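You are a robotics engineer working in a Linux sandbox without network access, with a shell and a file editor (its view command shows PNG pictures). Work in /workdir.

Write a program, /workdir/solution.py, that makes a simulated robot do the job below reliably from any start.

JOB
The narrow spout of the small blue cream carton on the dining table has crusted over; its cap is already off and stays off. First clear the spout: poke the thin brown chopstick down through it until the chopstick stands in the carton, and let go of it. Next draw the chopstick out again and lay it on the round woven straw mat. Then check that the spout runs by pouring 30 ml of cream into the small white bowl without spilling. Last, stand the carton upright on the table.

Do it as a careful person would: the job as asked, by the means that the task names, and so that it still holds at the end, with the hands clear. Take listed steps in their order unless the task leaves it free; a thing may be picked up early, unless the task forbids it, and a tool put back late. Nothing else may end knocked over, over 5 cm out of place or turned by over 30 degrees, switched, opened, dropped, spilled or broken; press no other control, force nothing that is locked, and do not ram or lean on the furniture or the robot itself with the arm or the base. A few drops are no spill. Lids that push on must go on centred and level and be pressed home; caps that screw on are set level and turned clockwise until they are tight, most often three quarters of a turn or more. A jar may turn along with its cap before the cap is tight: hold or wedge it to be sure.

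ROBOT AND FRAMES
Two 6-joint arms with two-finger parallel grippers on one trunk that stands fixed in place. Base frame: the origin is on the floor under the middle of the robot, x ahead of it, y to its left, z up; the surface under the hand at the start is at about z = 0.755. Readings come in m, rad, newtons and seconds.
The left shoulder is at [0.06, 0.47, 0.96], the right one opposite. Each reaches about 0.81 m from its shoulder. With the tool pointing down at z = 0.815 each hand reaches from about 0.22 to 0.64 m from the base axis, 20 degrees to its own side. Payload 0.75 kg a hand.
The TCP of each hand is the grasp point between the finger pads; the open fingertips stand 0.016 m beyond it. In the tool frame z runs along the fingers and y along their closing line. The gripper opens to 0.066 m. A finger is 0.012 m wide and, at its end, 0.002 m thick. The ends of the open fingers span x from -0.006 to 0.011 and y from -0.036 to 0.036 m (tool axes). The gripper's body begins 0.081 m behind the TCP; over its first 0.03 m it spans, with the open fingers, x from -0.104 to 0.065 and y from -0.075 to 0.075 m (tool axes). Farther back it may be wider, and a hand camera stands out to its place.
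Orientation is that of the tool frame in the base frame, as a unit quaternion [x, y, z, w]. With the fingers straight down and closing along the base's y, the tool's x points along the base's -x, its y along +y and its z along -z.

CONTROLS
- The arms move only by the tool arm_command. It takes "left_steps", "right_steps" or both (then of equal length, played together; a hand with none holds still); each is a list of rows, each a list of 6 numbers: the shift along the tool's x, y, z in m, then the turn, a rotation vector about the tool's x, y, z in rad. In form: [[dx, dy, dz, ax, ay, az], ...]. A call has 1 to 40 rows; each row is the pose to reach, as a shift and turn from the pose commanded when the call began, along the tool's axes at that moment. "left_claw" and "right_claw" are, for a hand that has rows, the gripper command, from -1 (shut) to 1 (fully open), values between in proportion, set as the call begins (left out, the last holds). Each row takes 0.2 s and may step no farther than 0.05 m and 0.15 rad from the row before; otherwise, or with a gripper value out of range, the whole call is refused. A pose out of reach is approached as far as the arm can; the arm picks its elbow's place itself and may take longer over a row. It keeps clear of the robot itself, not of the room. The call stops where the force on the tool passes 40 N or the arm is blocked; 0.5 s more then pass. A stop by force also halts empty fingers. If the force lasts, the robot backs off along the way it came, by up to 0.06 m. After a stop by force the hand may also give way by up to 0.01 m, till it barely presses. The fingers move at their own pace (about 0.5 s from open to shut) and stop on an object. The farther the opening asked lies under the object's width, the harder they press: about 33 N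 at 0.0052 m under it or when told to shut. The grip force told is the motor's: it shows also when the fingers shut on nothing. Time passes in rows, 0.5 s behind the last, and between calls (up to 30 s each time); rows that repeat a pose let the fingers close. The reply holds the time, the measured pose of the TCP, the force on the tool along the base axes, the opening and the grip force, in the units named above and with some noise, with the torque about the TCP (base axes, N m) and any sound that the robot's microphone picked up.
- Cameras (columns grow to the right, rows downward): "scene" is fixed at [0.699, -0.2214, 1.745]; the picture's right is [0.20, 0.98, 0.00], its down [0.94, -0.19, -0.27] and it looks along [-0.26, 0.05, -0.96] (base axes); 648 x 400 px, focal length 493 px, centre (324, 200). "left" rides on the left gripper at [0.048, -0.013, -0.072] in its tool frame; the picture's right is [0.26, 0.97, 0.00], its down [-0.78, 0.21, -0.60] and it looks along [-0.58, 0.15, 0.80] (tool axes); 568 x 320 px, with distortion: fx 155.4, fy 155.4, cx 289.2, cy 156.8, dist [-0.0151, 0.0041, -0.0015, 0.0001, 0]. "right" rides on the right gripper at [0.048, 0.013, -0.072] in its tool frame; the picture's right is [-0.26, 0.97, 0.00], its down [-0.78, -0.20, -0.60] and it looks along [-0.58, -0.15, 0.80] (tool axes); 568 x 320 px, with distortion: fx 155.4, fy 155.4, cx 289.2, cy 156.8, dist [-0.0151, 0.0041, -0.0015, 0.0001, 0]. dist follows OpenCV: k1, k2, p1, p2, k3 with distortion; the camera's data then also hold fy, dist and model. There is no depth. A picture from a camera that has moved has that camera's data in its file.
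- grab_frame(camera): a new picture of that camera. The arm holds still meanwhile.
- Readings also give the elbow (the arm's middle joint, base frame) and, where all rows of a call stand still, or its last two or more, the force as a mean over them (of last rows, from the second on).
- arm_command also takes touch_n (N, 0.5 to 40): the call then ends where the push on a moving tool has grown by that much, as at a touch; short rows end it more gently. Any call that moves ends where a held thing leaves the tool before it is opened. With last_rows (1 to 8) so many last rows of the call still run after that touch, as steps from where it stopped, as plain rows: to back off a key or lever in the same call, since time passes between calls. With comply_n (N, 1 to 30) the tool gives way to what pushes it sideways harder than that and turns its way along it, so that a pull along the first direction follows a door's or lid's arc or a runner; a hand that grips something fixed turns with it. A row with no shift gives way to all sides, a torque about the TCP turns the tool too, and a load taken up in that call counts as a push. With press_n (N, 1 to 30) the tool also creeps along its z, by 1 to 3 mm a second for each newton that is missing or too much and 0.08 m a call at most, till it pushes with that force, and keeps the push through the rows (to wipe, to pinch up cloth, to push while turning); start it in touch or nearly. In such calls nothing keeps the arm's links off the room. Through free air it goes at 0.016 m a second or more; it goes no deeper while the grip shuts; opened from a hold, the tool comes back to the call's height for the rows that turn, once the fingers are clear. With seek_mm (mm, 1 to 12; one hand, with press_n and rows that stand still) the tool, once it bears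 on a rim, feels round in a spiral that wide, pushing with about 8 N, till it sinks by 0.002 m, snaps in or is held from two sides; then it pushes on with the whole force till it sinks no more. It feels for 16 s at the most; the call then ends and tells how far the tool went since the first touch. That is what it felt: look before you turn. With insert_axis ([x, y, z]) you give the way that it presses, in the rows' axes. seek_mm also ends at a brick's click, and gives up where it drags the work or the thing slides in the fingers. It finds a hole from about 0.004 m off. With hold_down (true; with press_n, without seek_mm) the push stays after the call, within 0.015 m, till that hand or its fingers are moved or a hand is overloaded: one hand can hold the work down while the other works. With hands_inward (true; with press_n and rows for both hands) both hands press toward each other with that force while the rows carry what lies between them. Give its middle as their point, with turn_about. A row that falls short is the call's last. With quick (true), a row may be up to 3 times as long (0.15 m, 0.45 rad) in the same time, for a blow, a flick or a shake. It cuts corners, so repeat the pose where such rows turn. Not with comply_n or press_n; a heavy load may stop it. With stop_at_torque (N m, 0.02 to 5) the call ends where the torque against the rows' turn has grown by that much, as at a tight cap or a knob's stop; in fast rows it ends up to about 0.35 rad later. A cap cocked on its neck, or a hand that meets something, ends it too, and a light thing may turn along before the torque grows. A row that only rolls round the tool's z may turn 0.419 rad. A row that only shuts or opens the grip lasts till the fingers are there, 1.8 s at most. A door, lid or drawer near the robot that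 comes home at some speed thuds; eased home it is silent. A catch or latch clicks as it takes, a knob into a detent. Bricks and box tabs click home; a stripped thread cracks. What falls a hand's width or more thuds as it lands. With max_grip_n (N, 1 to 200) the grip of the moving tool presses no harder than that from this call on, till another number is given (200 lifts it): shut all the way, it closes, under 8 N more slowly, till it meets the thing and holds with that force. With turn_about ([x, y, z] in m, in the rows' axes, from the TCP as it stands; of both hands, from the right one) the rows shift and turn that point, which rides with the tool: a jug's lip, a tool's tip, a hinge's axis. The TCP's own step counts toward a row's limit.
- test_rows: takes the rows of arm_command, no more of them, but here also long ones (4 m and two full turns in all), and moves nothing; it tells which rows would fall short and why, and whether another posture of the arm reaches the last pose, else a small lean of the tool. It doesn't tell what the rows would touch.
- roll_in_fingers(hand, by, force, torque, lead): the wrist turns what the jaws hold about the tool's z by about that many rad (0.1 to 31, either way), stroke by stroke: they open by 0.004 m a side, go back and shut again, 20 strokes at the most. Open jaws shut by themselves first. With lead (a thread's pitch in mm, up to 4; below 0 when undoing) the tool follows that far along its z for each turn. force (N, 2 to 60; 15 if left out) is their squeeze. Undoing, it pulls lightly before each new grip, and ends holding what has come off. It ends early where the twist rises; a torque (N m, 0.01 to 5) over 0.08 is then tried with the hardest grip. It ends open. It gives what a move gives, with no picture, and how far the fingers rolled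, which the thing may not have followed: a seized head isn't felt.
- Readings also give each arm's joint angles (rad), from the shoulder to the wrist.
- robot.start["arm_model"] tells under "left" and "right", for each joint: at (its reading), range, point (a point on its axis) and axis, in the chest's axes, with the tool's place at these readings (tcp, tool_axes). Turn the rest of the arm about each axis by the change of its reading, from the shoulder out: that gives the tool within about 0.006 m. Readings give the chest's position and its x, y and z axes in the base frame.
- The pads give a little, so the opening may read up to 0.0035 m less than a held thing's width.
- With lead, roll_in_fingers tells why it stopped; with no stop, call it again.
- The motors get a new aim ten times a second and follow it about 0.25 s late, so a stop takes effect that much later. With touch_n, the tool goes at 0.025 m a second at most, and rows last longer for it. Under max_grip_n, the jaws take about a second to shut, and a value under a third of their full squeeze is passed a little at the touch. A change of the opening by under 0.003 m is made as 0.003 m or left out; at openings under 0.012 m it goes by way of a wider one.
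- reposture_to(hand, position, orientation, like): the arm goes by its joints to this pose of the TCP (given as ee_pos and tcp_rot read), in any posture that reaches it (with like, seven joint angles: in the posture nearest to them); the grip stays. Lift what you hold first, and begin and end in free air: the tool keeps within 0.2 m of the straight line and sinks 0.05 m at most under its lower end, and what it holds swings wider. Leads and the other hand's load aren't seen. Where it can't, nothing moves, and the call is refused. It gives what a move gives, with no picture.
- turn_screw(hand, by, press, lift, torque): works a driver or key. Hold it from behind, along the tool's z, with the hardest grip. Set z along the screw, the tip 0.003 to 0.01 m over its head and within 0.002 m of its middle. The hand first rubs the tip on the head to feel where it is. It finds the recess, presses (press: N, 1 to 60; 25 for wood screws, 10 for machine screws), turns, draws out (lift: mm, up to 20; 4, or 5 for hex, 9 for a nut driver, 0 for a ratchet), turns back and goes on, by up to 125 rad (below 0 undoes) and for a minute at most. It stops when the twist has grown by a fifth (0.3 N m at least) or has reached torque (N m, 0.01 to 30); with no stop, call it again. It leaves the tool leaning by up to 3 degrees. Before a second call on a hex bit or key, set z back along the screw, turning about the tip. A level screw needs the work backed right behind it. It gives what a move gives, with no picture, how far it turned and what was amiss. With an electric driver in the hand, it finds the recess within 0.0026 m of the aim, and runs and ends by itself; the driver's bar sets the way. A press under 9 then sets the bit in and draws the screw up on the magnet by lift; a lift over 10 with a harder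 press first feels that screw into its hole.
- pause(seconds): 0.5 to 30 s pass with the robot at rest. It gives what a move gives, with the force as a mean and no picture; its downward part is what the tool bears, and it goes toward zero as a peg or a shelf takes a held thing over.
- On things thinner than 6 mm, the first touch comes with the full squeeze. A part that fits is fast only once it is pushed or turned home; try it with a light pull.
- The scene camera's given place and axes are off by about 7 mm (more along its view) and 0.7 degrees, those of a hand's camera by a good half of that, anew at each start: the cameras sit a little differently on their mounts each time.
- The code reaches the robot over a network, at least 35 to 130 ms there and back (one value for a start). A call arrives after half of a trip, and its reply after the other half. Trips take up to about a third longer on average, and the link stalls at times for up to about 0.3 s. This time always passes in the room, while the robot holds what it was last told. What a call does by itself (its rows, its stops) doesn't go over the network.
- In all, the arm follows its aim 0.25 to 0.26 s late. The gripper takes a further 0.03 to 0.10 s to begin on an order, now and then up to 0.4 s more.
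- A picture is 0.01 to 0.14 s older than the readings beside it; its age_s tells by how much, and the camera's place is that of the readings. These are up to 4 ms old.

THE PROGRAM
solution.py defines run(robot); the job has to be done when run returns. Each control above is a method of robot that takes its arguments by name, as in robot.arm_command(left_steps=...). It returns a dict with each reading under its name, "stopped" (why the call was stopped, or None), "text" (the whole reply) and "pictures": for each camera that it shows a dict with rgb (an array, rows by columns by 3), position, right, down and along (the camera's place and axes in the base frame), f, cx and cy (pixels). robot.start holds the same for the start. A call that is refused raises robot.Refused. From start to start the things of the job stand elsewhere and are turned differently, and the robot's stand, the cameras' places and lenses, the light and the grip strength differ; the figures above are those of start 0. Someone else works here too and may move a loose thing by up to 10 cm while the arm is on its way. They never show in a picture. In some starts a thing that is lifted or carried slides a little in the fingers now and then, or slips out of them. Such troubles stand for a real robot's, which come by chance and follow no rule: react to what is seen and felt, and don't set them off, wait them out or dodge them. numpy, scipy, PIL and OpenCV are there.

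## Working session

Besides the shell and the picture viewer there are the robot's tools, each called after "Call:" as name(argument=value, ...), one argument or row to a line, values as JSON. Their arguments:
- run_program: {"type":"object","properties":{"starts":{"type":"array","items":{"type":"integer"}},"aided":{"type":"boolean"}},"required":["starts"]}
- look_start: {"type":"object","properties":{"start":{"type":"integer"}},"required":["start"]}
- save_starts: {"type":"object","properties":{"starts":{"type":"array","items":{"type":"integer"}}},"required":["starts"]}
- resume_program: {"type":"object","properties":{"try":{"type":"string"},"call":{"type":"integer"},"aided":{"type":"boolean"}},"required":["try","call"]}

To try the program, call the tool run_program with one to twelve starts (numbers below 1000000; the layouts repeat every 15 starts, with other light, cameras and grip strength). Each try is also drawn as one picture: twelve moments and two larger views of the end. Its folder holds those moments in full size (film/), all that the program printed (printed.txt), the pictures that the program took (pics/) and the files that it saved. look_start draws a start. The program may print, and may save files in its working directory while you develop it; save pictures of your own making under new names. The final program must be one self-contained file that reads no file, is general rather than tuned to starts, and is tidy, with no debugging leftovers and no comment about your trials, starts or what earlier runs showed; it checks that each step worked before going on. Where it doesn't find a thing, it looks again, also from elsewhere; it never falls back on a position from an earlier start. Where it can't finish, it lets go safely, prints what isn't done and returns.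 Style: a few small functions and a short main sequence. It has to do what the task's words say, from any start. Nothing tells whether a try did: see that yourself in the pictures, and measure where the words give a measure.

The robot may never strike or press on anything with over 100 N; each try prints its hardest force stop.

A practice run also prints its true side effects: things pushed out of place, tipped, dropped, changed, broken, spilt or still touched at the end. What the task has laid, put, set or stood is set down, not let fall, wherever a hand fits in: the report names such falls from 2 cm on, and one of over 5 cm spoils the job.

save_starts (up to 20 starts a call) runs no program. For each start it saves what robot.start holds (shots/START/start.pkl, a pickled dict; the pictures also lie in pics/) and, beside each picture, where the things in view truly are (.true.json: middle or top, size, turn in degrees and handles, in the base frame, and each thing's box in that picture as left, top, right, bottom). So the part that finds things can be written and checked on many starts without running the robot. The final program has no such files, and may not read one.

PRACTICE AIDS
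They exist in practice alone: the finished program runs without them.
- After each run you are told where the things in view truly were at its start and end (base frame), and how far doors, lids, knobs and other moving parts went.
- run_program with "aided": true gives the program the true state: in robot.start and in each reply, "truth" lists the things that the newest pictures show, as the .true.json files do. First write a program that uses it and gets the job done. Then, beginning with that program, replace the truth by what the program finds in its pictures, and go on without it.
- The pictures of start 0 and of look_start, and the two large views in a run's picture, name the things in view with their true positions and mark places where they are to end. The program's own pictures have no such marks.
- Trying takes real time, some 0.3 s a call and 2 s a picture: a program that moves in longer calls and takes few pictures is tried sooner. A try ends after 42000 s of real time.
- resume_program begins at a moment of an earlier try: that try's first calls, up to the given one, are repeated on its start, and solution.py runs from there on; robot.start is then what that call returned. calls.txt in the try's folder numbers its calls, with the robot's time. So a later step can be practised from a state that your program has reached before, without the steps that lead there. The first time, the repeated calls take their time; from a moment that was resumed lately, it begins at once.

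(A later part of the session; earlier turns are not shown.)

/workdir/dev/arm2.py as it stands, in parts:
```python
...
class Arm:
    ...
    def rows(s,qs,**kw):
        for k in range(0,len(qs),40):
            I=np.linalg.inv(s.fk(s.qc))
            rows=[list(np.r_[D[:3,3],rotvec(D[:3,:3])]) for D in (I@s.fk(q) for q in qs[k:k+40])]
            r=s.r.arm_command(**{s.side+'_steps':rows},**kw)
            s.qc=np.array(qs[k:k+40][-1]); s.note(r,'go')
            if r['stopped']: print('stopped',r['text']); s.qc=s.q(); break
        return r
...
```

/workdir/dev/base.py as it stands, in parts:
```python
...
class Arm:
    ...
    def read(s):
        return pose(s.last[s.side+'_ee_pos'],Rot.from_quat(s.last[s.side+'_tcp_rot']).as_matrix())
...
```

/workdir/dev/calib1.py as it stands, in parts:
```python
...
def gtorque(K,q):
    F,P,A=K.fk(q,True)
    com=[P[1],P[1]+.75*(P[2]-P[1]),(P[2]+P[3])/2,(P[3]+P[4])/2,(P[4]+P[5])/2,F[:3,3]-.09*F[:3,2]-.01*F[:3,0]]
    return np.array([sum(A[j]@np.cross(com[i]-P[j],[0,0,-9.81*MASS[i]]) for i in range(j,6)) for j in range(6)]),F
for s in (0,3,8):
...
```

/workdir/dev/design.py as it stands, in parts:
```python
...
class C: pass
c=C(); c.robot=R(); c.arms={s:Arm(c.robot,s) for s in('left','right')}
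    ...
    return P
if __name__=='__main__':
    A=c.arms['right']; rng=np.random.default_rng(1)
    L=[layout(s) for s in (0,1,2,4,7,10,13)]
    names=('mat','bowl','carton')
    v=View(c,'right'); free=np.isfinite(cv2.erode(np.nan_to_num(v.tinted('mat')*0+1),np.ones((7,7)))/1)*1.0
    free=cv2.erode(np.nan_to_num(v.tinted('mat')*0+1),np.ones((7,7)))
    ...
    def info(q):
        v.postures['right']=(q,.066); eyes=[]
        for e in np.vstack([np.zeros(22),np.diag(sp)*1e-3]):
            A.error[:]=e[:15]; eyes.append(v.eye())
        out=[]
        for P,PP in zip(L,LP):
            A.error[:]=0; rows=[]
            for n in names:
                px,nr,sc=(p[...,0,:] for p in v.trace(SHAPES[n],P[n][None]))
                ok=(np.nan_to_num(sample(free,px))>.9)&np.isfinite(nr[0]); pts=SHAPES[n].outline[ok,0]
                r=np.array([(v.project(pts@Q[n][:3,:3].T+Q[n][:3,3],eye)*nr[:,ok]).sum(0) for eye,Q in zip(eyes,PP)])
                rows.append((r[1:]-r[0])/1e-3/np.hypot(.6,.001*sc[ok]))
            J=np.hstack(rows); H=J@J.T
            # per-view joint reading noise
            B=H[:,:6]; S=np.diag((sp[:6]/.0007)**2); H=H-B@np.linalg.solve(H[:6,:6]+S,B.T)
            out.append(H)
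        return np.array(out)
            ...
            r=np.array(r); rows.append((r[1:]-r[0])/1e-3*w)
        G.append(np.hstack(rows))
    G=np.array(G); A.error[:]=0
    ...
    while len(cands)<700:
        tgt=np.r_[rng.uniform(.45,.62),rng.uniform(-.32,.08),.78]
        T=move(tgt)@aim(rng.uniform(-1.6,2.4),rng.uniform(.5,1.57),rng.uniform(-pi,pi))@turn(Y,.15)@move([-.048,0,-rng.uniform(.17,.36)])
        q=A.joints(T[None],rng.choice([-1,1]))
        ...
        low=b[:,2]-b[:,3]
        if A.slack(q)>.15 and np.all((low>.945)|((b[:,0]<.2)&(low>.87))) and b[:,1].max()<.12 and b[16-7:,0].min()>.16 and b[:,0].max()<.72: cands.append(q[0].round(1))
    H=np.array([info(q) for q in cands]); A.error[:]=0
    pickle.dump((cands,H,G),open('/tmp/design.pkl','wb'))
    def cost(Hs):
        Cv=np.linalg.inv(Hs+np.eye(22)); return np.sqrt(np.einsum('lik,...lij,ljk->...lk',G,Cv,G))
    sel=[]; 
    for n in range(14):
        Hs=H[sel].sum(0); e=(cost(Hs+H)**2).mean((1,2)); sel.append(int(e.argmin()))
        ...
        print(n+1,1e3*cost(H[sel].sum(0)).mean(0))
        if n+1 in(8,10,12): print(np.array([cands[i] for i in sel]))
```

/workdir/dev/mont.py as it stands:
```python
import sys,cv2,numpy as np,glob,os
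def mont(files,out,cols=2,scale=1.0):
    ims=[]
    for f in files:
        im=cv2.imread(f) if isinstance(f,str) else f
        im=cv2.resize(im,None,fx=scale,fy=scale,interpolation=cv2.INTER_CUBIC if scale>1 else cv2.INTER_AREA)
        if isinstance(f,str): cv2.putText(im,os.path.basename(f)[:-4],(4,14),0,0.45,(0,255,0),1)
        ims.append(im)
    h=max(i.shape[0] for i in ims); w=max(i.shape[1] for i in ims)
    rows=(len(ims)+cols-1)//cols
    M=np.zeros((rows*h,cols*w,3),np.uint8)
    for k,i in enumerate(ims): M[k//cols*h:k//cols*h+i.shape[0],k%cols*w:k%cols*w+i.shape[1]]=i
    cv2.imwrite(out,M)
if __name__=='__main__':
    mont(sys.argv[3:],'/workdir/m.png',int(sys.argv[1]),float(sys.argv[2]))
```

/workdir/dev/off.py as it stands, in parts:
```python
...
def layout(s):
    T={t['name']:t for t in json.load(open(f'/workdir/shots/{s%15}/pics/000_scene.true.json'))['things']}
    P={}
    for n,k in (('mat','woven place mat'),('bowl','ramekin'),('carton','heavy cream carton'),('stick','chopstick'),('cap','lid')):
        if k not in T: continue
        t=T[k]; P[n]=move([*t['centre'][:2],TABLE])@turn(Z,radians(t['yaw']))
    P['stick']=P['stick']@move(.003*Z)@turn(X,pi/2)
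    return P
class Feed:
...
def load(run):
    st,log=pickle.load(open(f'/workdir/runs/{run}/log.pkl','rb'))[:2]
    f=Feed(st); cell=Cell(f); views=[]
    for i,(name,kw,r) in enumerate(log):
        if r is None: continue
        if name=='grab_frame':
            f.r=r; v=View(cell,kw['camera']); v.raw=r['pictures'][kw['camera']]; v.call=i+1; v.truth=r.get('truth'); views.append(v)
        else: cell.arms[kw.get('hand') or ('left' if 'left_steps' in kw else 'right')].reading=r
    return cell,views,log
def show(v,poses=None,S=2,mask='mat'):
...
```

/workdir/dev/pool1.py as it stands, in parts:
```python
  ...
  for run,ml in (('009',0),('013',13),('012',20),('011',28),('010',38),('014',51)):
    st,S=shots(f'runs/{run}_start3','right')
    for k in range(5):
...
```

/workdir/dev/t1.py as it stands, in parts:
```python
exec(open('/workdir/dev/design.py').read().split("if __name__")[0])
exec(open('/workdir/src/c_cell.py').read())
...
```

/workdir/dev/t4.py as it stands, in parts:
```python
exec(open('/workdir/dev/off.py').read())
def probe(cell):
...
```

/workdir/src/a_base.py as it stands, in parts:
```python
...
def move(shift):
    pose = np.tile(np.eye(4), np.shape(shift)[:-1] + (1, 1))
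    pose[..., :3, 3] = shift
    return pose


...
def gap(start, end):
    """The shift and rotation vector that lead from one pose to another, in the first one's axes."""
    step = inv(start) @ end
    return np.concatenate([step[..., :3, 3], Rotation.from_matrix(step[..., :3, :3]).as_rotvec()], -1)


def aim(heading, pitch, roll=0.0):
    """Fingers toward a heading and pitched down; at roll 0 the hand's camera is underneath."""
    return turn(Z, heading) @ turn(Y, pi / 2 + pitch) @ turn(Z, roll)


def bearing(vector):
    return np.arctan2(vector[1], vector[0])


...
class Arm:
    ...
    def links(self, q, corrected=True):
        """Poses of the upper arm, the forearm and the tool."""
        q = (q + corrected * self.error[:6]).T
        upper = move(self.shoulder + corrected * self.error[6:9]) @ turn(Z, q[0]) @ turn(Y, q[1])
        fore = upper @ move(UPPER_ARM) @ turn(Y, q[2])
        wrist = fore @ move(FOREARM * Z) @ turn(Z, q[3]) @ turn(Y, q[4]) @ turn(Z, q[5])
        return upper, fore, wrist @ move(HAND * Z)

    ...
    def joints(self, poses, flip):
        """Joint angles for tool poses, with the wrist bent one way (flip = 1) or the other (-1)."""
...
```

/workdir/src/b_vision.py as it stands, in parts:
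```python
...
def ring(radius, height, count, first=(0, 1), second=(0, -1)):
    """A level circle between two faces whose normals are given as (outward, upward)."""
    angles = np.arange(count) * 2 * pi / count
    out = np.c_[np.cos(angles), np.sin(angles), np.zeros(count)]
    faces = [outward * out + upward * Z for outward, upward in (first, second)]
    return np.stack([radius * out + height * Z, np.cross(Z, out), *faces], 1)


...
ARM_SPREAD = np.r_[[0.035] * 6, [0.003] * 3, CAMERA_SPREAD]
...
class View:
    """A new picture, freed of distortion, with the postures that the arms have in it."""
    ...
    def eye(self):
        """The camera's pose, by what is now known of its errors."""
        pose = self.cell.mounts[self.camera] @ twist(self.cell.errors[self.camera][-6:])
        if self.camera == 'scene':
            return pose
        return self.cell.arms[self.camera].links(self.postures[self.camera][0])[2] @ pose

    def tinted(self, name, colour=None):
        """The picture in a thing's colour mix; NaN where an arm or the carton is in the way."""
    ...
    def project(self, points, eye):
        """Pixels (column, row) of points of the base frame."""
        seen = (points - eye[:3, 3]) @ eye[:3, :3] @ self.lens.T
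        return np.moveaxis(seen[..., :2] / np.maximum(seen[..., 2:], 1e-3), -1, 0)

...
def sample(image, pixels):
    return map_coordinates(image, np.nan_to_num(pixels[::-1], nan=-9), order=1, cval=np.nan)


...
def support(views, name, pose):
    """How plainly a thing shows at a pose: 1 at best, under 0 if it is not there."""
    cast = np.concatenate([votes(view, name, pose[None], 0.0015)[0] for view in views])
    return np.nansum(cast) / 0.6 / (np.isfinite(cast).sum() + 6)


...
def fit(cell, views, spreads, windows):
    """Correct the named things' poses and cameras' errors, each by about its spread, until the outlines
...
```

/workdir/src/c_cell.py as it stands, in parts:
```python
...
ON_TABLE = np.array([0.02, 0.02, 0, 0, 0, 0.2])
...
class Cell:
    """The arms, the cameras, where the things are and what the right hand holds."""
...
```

View /workdir/m.png

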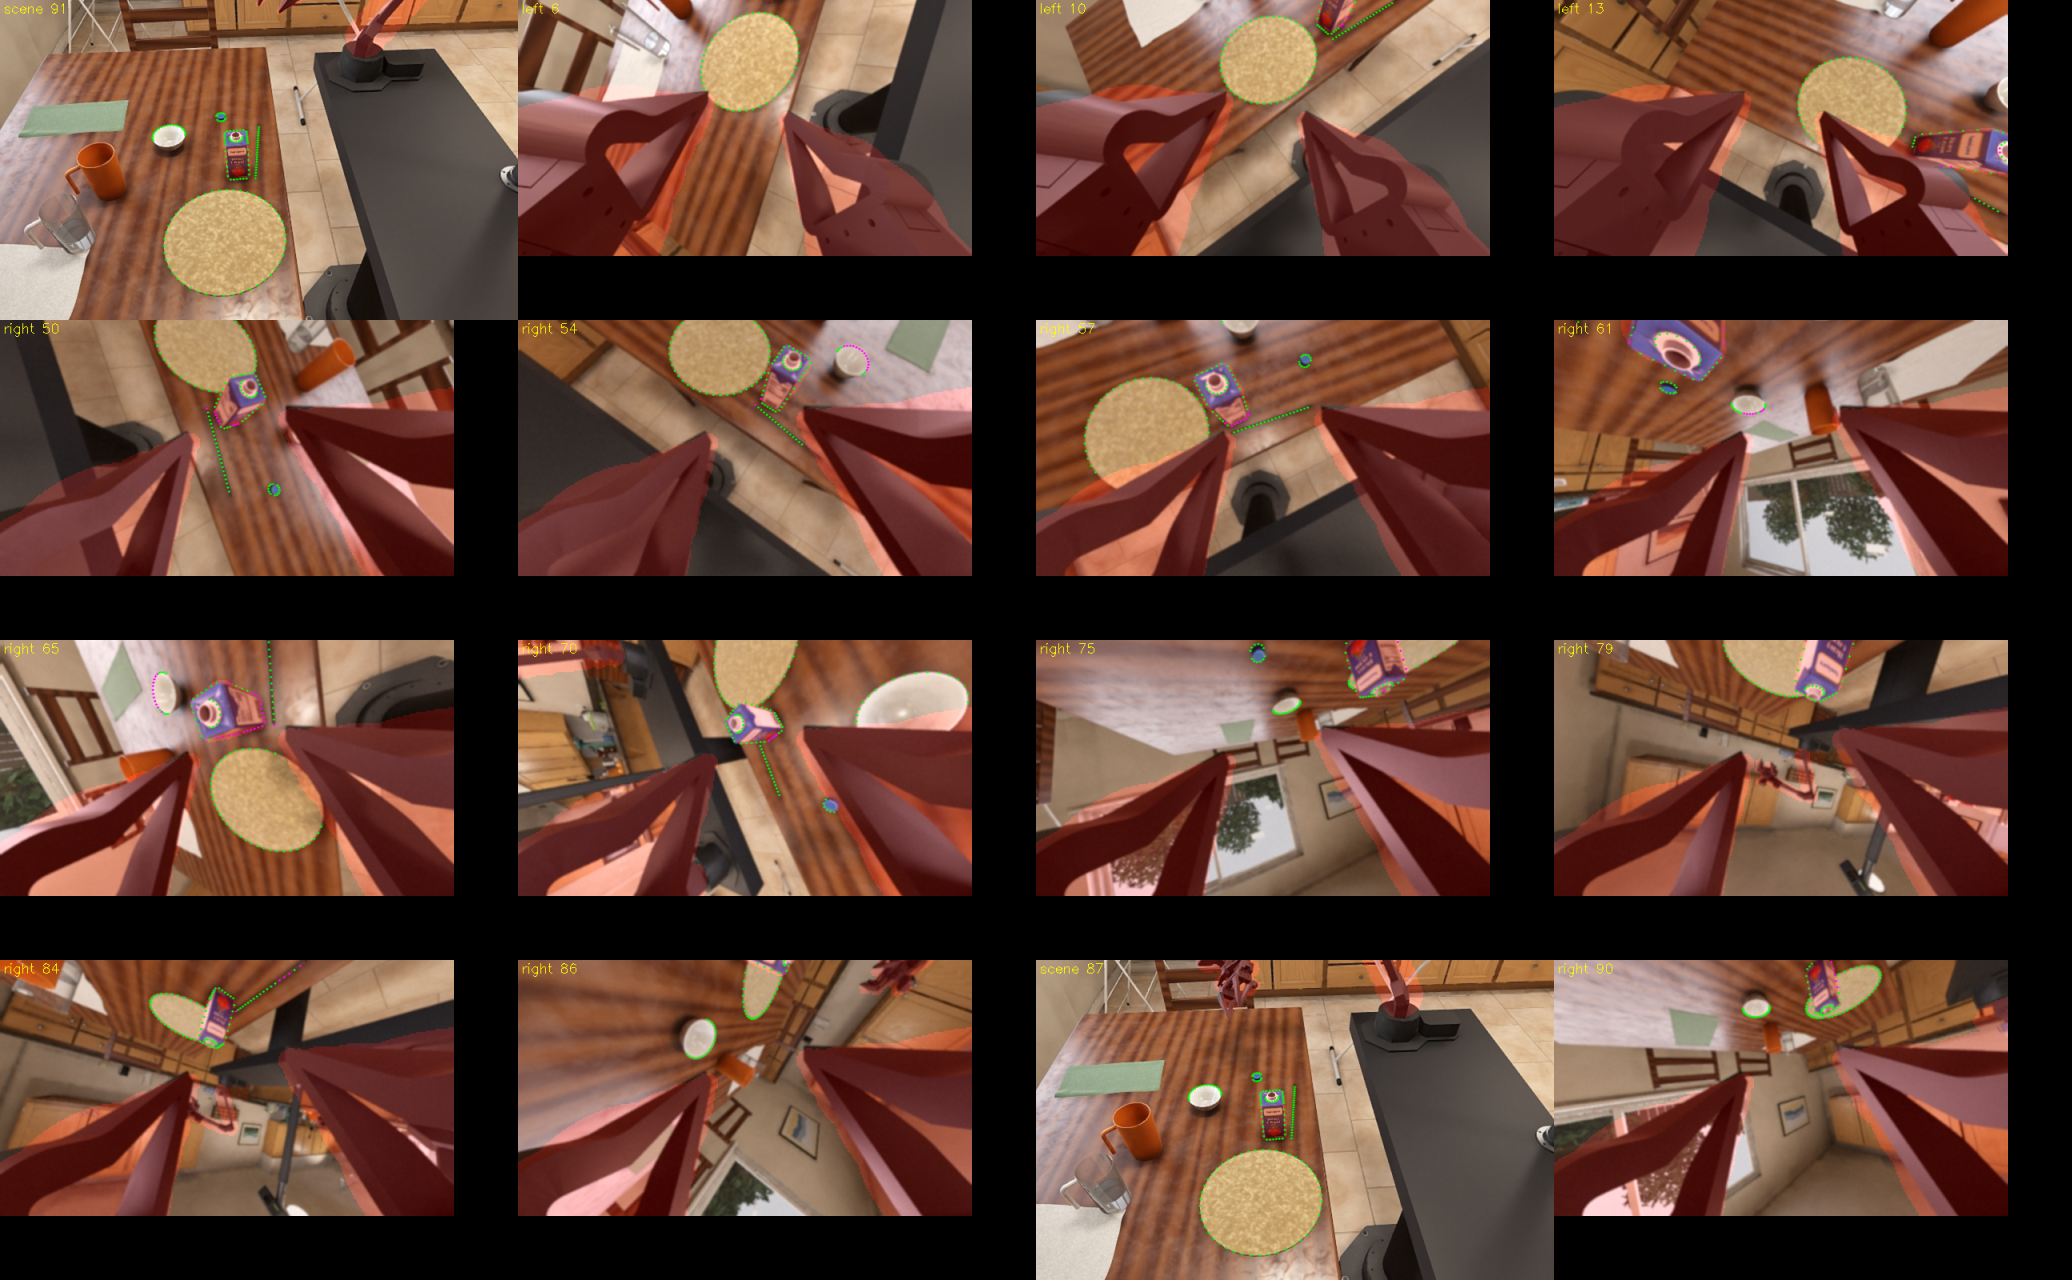

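```bash
cd /workdir && python3 - <<'E'
s=open('dev/design.py').read()
s=s.replace("A=c.arms['right']; rng","A=c.arms['left']; rng").replace("View(c,'right')","View(c,'left')").replace("v.postures['right']","v.postures['left']")
a=s.index("        ops=["); b=s.index("        G.append")
s=s[:a]+'''        for da in (-.45,.45):
            h=bearing(k-A.shoulder)+da; A.error[:]=0
            T=move(k+.17*Z)@aim(h,.55)@move([-.048,0,-.2]); q=A.joints(T[None],-1)[0]
            for dz in (.13,.3):
                r=[]
                for e,Q in zip(np.vstack([np.zeros(22),np.diag(sp)*1e-3]),PP):
                    A.error[:]=e[:15]; v.postures['left']=(q,.066); r.append((inv(v.eye())@Q['carton']@[0,0,dz,1])[:3])
                r=np.array(r); rows.append((r[1:]-r[0])/1e-3)
'''+s[b:]
s=s.replace("rng.uniform(-.32,.08)","rng.uniform(-.25,.05)").replace("rng.uniform(-1.6,2.4),rng.uniform(.5,1.57)","rng.uniform(-2.,0),rng.uniform(.45,1.3)").replace("b[:,1].max()<.12","b[:,1].min()>-.15").replace("rng.uniform(.17,.36)","rng.uniform(.25,.5)")
s=s.replace("    def cost(Hs):\n        Cv=np.linalg.inv(Hs+np.eye(22))","    def cost(Hs):\n        Cv=np.linalg.inv(Hs+np.diag([1]*15+[2500]*7))").replace("range(14)","range(6)").replace("in(8,10,12)","in(4,5,6)").replace("<700","<400")
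open('dev/designL.py','w').write(s)
E
time python3 dev/designL.py
```

```text
1 [3.49 2.96 3.08 3.56 3.03 2.8  7.89 5.69 6.66 6.99 6.01 6.16]
2 [1.37 1.35 1.77 1.35 1.3  1.76 1.35 1.24 1.76 1.2  1.28 1.82]
3 [0.89 0.88 1.   1.   0.87 1.01 0.97 0.86 1.01 0.92 0.89 1.02]
4 [0.72 0.64 0.85 0.74 0.64 0.84 0.72 0.69 0.77 0.69 0.73 0.78]
[[-0.5  0.4  1.4  2.5 -0.9 -1.1]
 [-1.2  0.6  1.  -2.6 -1.2  2.2]
 [-0.2  0.9  0.6 -1.1  1.5 -0.6]
 [-1.1  0.2  1.7  0.4  0.3 -1.1]]
5 [0.59 0.58 0.68 0.6  0.58 0.7  0.69 0.6  0.63 0.65 0.63 0.62]
[[-0.4  0.5  1.5  2.  -0.9 -0.8]
 [-1.2  0.6  1.  -2.6 -1.2  2.2]
 [-0.2  0.8  0.7 -0.9  1.5 -1.7]
 [-1.1  0.2  1.7  0.4  0.3 -1.1]
 [-1.   0.3  1.4  0.5  1.1  2.2]]
6 [0.5  0.53 0.6  0.54 0.53 0.63 0.63 0.54 0.57 0.61 0.57 0.57]
[[-0.4  0.5  1.5  2.  -0.9 -0.8]
 [-1.2  0.6  1.  -2.6 -1.2  2.2]
 [-0.2  0.8  0.7 -0.9  1.5 -1.7]
 [-1.1  0.2  1.7  0.4  0.3 -1.1]
 [-1.   0.3  1.4  0.5  1.1  2.2]
 [-0.8  0.8  0.6  2.8 -1.1 -2.6]]
real	0m8.470s
user	0m8.684s
sys	0m0.076s
```

```bash
cd /workdir && cat > dev/t5.py <<'E'
exec(open('/workdir/dev/off.py').read())
from scipy.ndimage import gaussian_filter
def oldload(run,s):
    st,log=pickle.load(open(f'/workdir/runs/{run}/log.pkl','rb'))
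    f=Feed(st); cell=Cell(f); V=[]
    for tag,side,cmd,r in log:
        if tag=='shot':
            f.r=r; c=list(r['pictures'])[0]; V.append(View(cell,c))
        else: cell.arms[side].reading=r
    return cell,V
CAL={}
def calib(s):
    if s not in CAL:
        cell,V=oldload(f'003_start{s}',s); cell.poses={k:v for k,v in layout(s).items() if k!='stick'}
        fit(cell,[v for v in V if v.camera=='right'],{'right':ARM_SPREAD,**dict.fromkeys(cell.poses,ON_TABLE)},(.03,.02,.012,.008,.005,.003,.003))
        CAL[s]=cell.right.error.copy(),cell.poses,cell.mounts['right']
    return CAL[s]
def prep(run,s):
    cell,V=oldload(run,s); e,P,m=calib(s); cell.right.error[:]=e; cell.mounts['right']=m; cell.poses=dict(P)
    return cell,[v for v in V if v.camera=='right']
HOLD=inv(move(.1*Z)@aim(0,radians(15),pi))
def track(cell,v,hold=HOLD):
    T=cell.right.links(v.postures['right'][0])[2]; cell.poses['carton']=T@hold
    fit(cell,[v],{'carton':np.r_[.004,.002,.004,.02,.06,.02]},(.008,.005,.003))
    h=inv(T)@cell.poses['carton']
    fit(cell,[v],{'bowl':np.r_[.01,.01,.002,0,0,0]},(.006,.003,.002))
    return h
def poolmap(cell,v,rs,zs,d=.0006):
    im=v.tinted('bowl',(.33,.33,.33)); out=ring(1,0,72)[:,0]; eye=v.eye(); c=cell.poses['bowl'][:3,3]
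    P=c+zs[:,None,None,None]*Z+rs[:,None,None]*out
    c=sample(im,v.project(P-d*out,eye))-sample(im,v.project(P+d*out,eye))
    return np.nansum(np.clip(c,-8,8),-1)/(np.isfinite(c).sum(-1)+10)
if __name__=='__main__':
    rs=np.arange(.010,.040,.0002); zs=np.arange(.004,.035,.0003); ims=[]
    def rep(tag,cell,v,pic=False):
        b0=layout(s)['bowl']; cell.poses['bowl']=calib(s)[1]['bowl']; h=track(cell,v); M=poolmap(cell,v,rs,zs); i,j=np.unravel_index(M.argmax(),M.shape)
        g=gap(HOLD@move(.1*Z),h@move(.1*Z))
        print(tag,'tilt %.1f'%np.degrees(np.arccos(cell.poses['carton'][2,2])),'hold',g[:3]*1e3,np.degrees(g[3:]),'bowl',(cell.poses['bowl']-calib(s)[1]['bowl'])[:3,3]*1e3,'sup %.2f %.2f'%(support([v],'carton',cell.poses['carton']),support([v],'bowl',cell.poses['bowl'])),'z %.1f r %.1f s %.1f'%(zs[i]*1e3,rs[j]*1e3,M.max()))
        if pic: ims.append(show(v,{k:cell.poses[k] for k in('bowl','carton')},S=2,mask='bowl')[:400,:800])
    s=3
    for run,ml in (('009',0),('013',13),('012',20),('011',28),('010',38),('014',51)):
        cell,V=prep(f'{run}_start3',3)
        for k in (0,3): rep(f'{ml} {k}',cell,V[k],ml==28)
    TH=[73,76,78,80,81,82,83,84,85,86,87,88,89,90,91,92,93,94,95,96]
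    for s in (3,0):
        cell,V=prep(f'008_start{s}',s)
        for th in (73,86,87,88,89,90,91,93):
            for j in (8,9): rep(f'live{s} {th} {j}',cell,V[j+2*TH.index(th)],j==9 and th in(73,90))
    mont(ims,'m.png',2,1)
E
python3 dev/t5.py
```

```text
Traceback (most recent call last):
  File "/workdir/dev/t5.py", line 42, in <module>
    cell,V=prep(f'{run}_start3',3)
           ~~~~^^^^^^^^^^^^^^^^^^^
  File "/workdir/dev/t5.py", line 19, in prep
    cell,V=oldload(run,s); e,P,m=calib(s); cell.right.error[:]=e; cell.mounts['right']=m; cell.poses=dict(P)
           ~~~~~~~^^^^^^^
  File "/workdir/dev/t5.py", line 5, in oldload
    f=Feed(st); cell=Cell(f); V=[]
                     ~~~~^^^
  File "/workdir/src/c_cell.py", line 39, in __init__
    self.mounts = {camera: given_pose(robot.start['pictures'][camera]) for camera in self.errors}
                                      ~~~~~~~~~~~~~~~~~~~~~~~^^^^^^^^
KeyError: 'scene'
```

View /workdir/m.png

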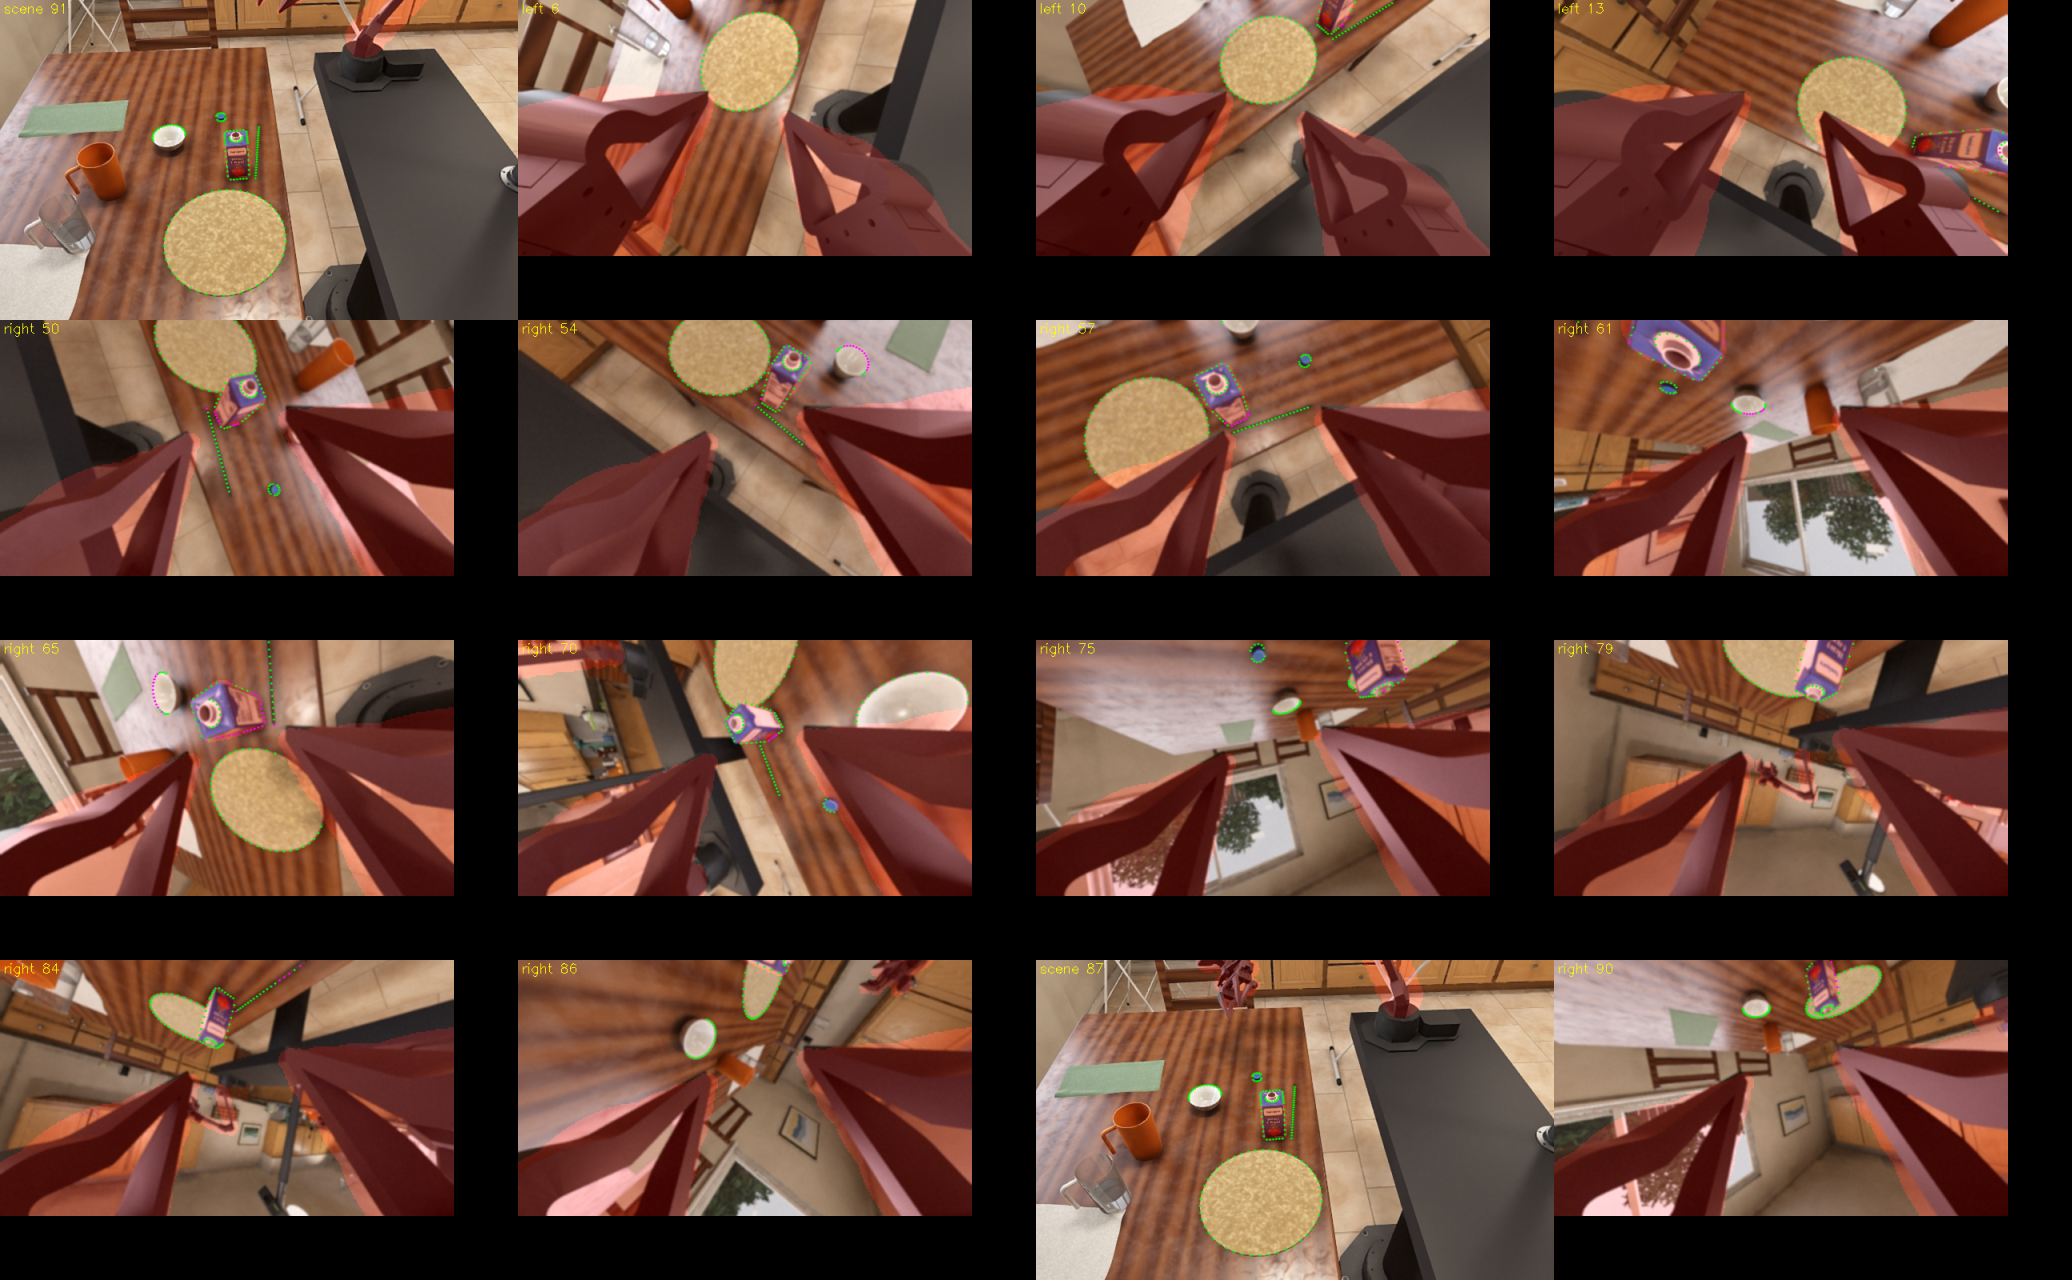

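```bash
cd /workdir; ls; ls src dev runs
```

```text
dev
m.png
ov.py
ov0.png
ov12.png
ov18.png
ov6.png
pics
runs
shots
solution.py
src
start0
dev:
ana.py
arm2.py
base.py
calib0.py
calib1.py
design.py
designL.py
mont.py
off.py
p1.py
p2.py
p3.py
p4.py
p5.py
p6.py
p7.py
pool0.py
pool1.py
runs
shots
t1.py
t2.py
t3.py
t4.py
t5.py
true0.pkl
true3.pkl
true8.pkl
wrap.py

runs:
002_start0
003_start0
003_start3
003_start8
004_start0
004_start3
005_start3
006_start3
007_start3
008_start0
008_start3
009_start3
010_start3
011_start3
012_start3
013_start3
014_start3
015_start17
015_start20
015_start21
015_start22
015_start23
015_start24
015_start25
015_start26
015_start27
015_start28
015_start29
015_start31

src:
a_base.py
b_vision.py
c_cell.py
```

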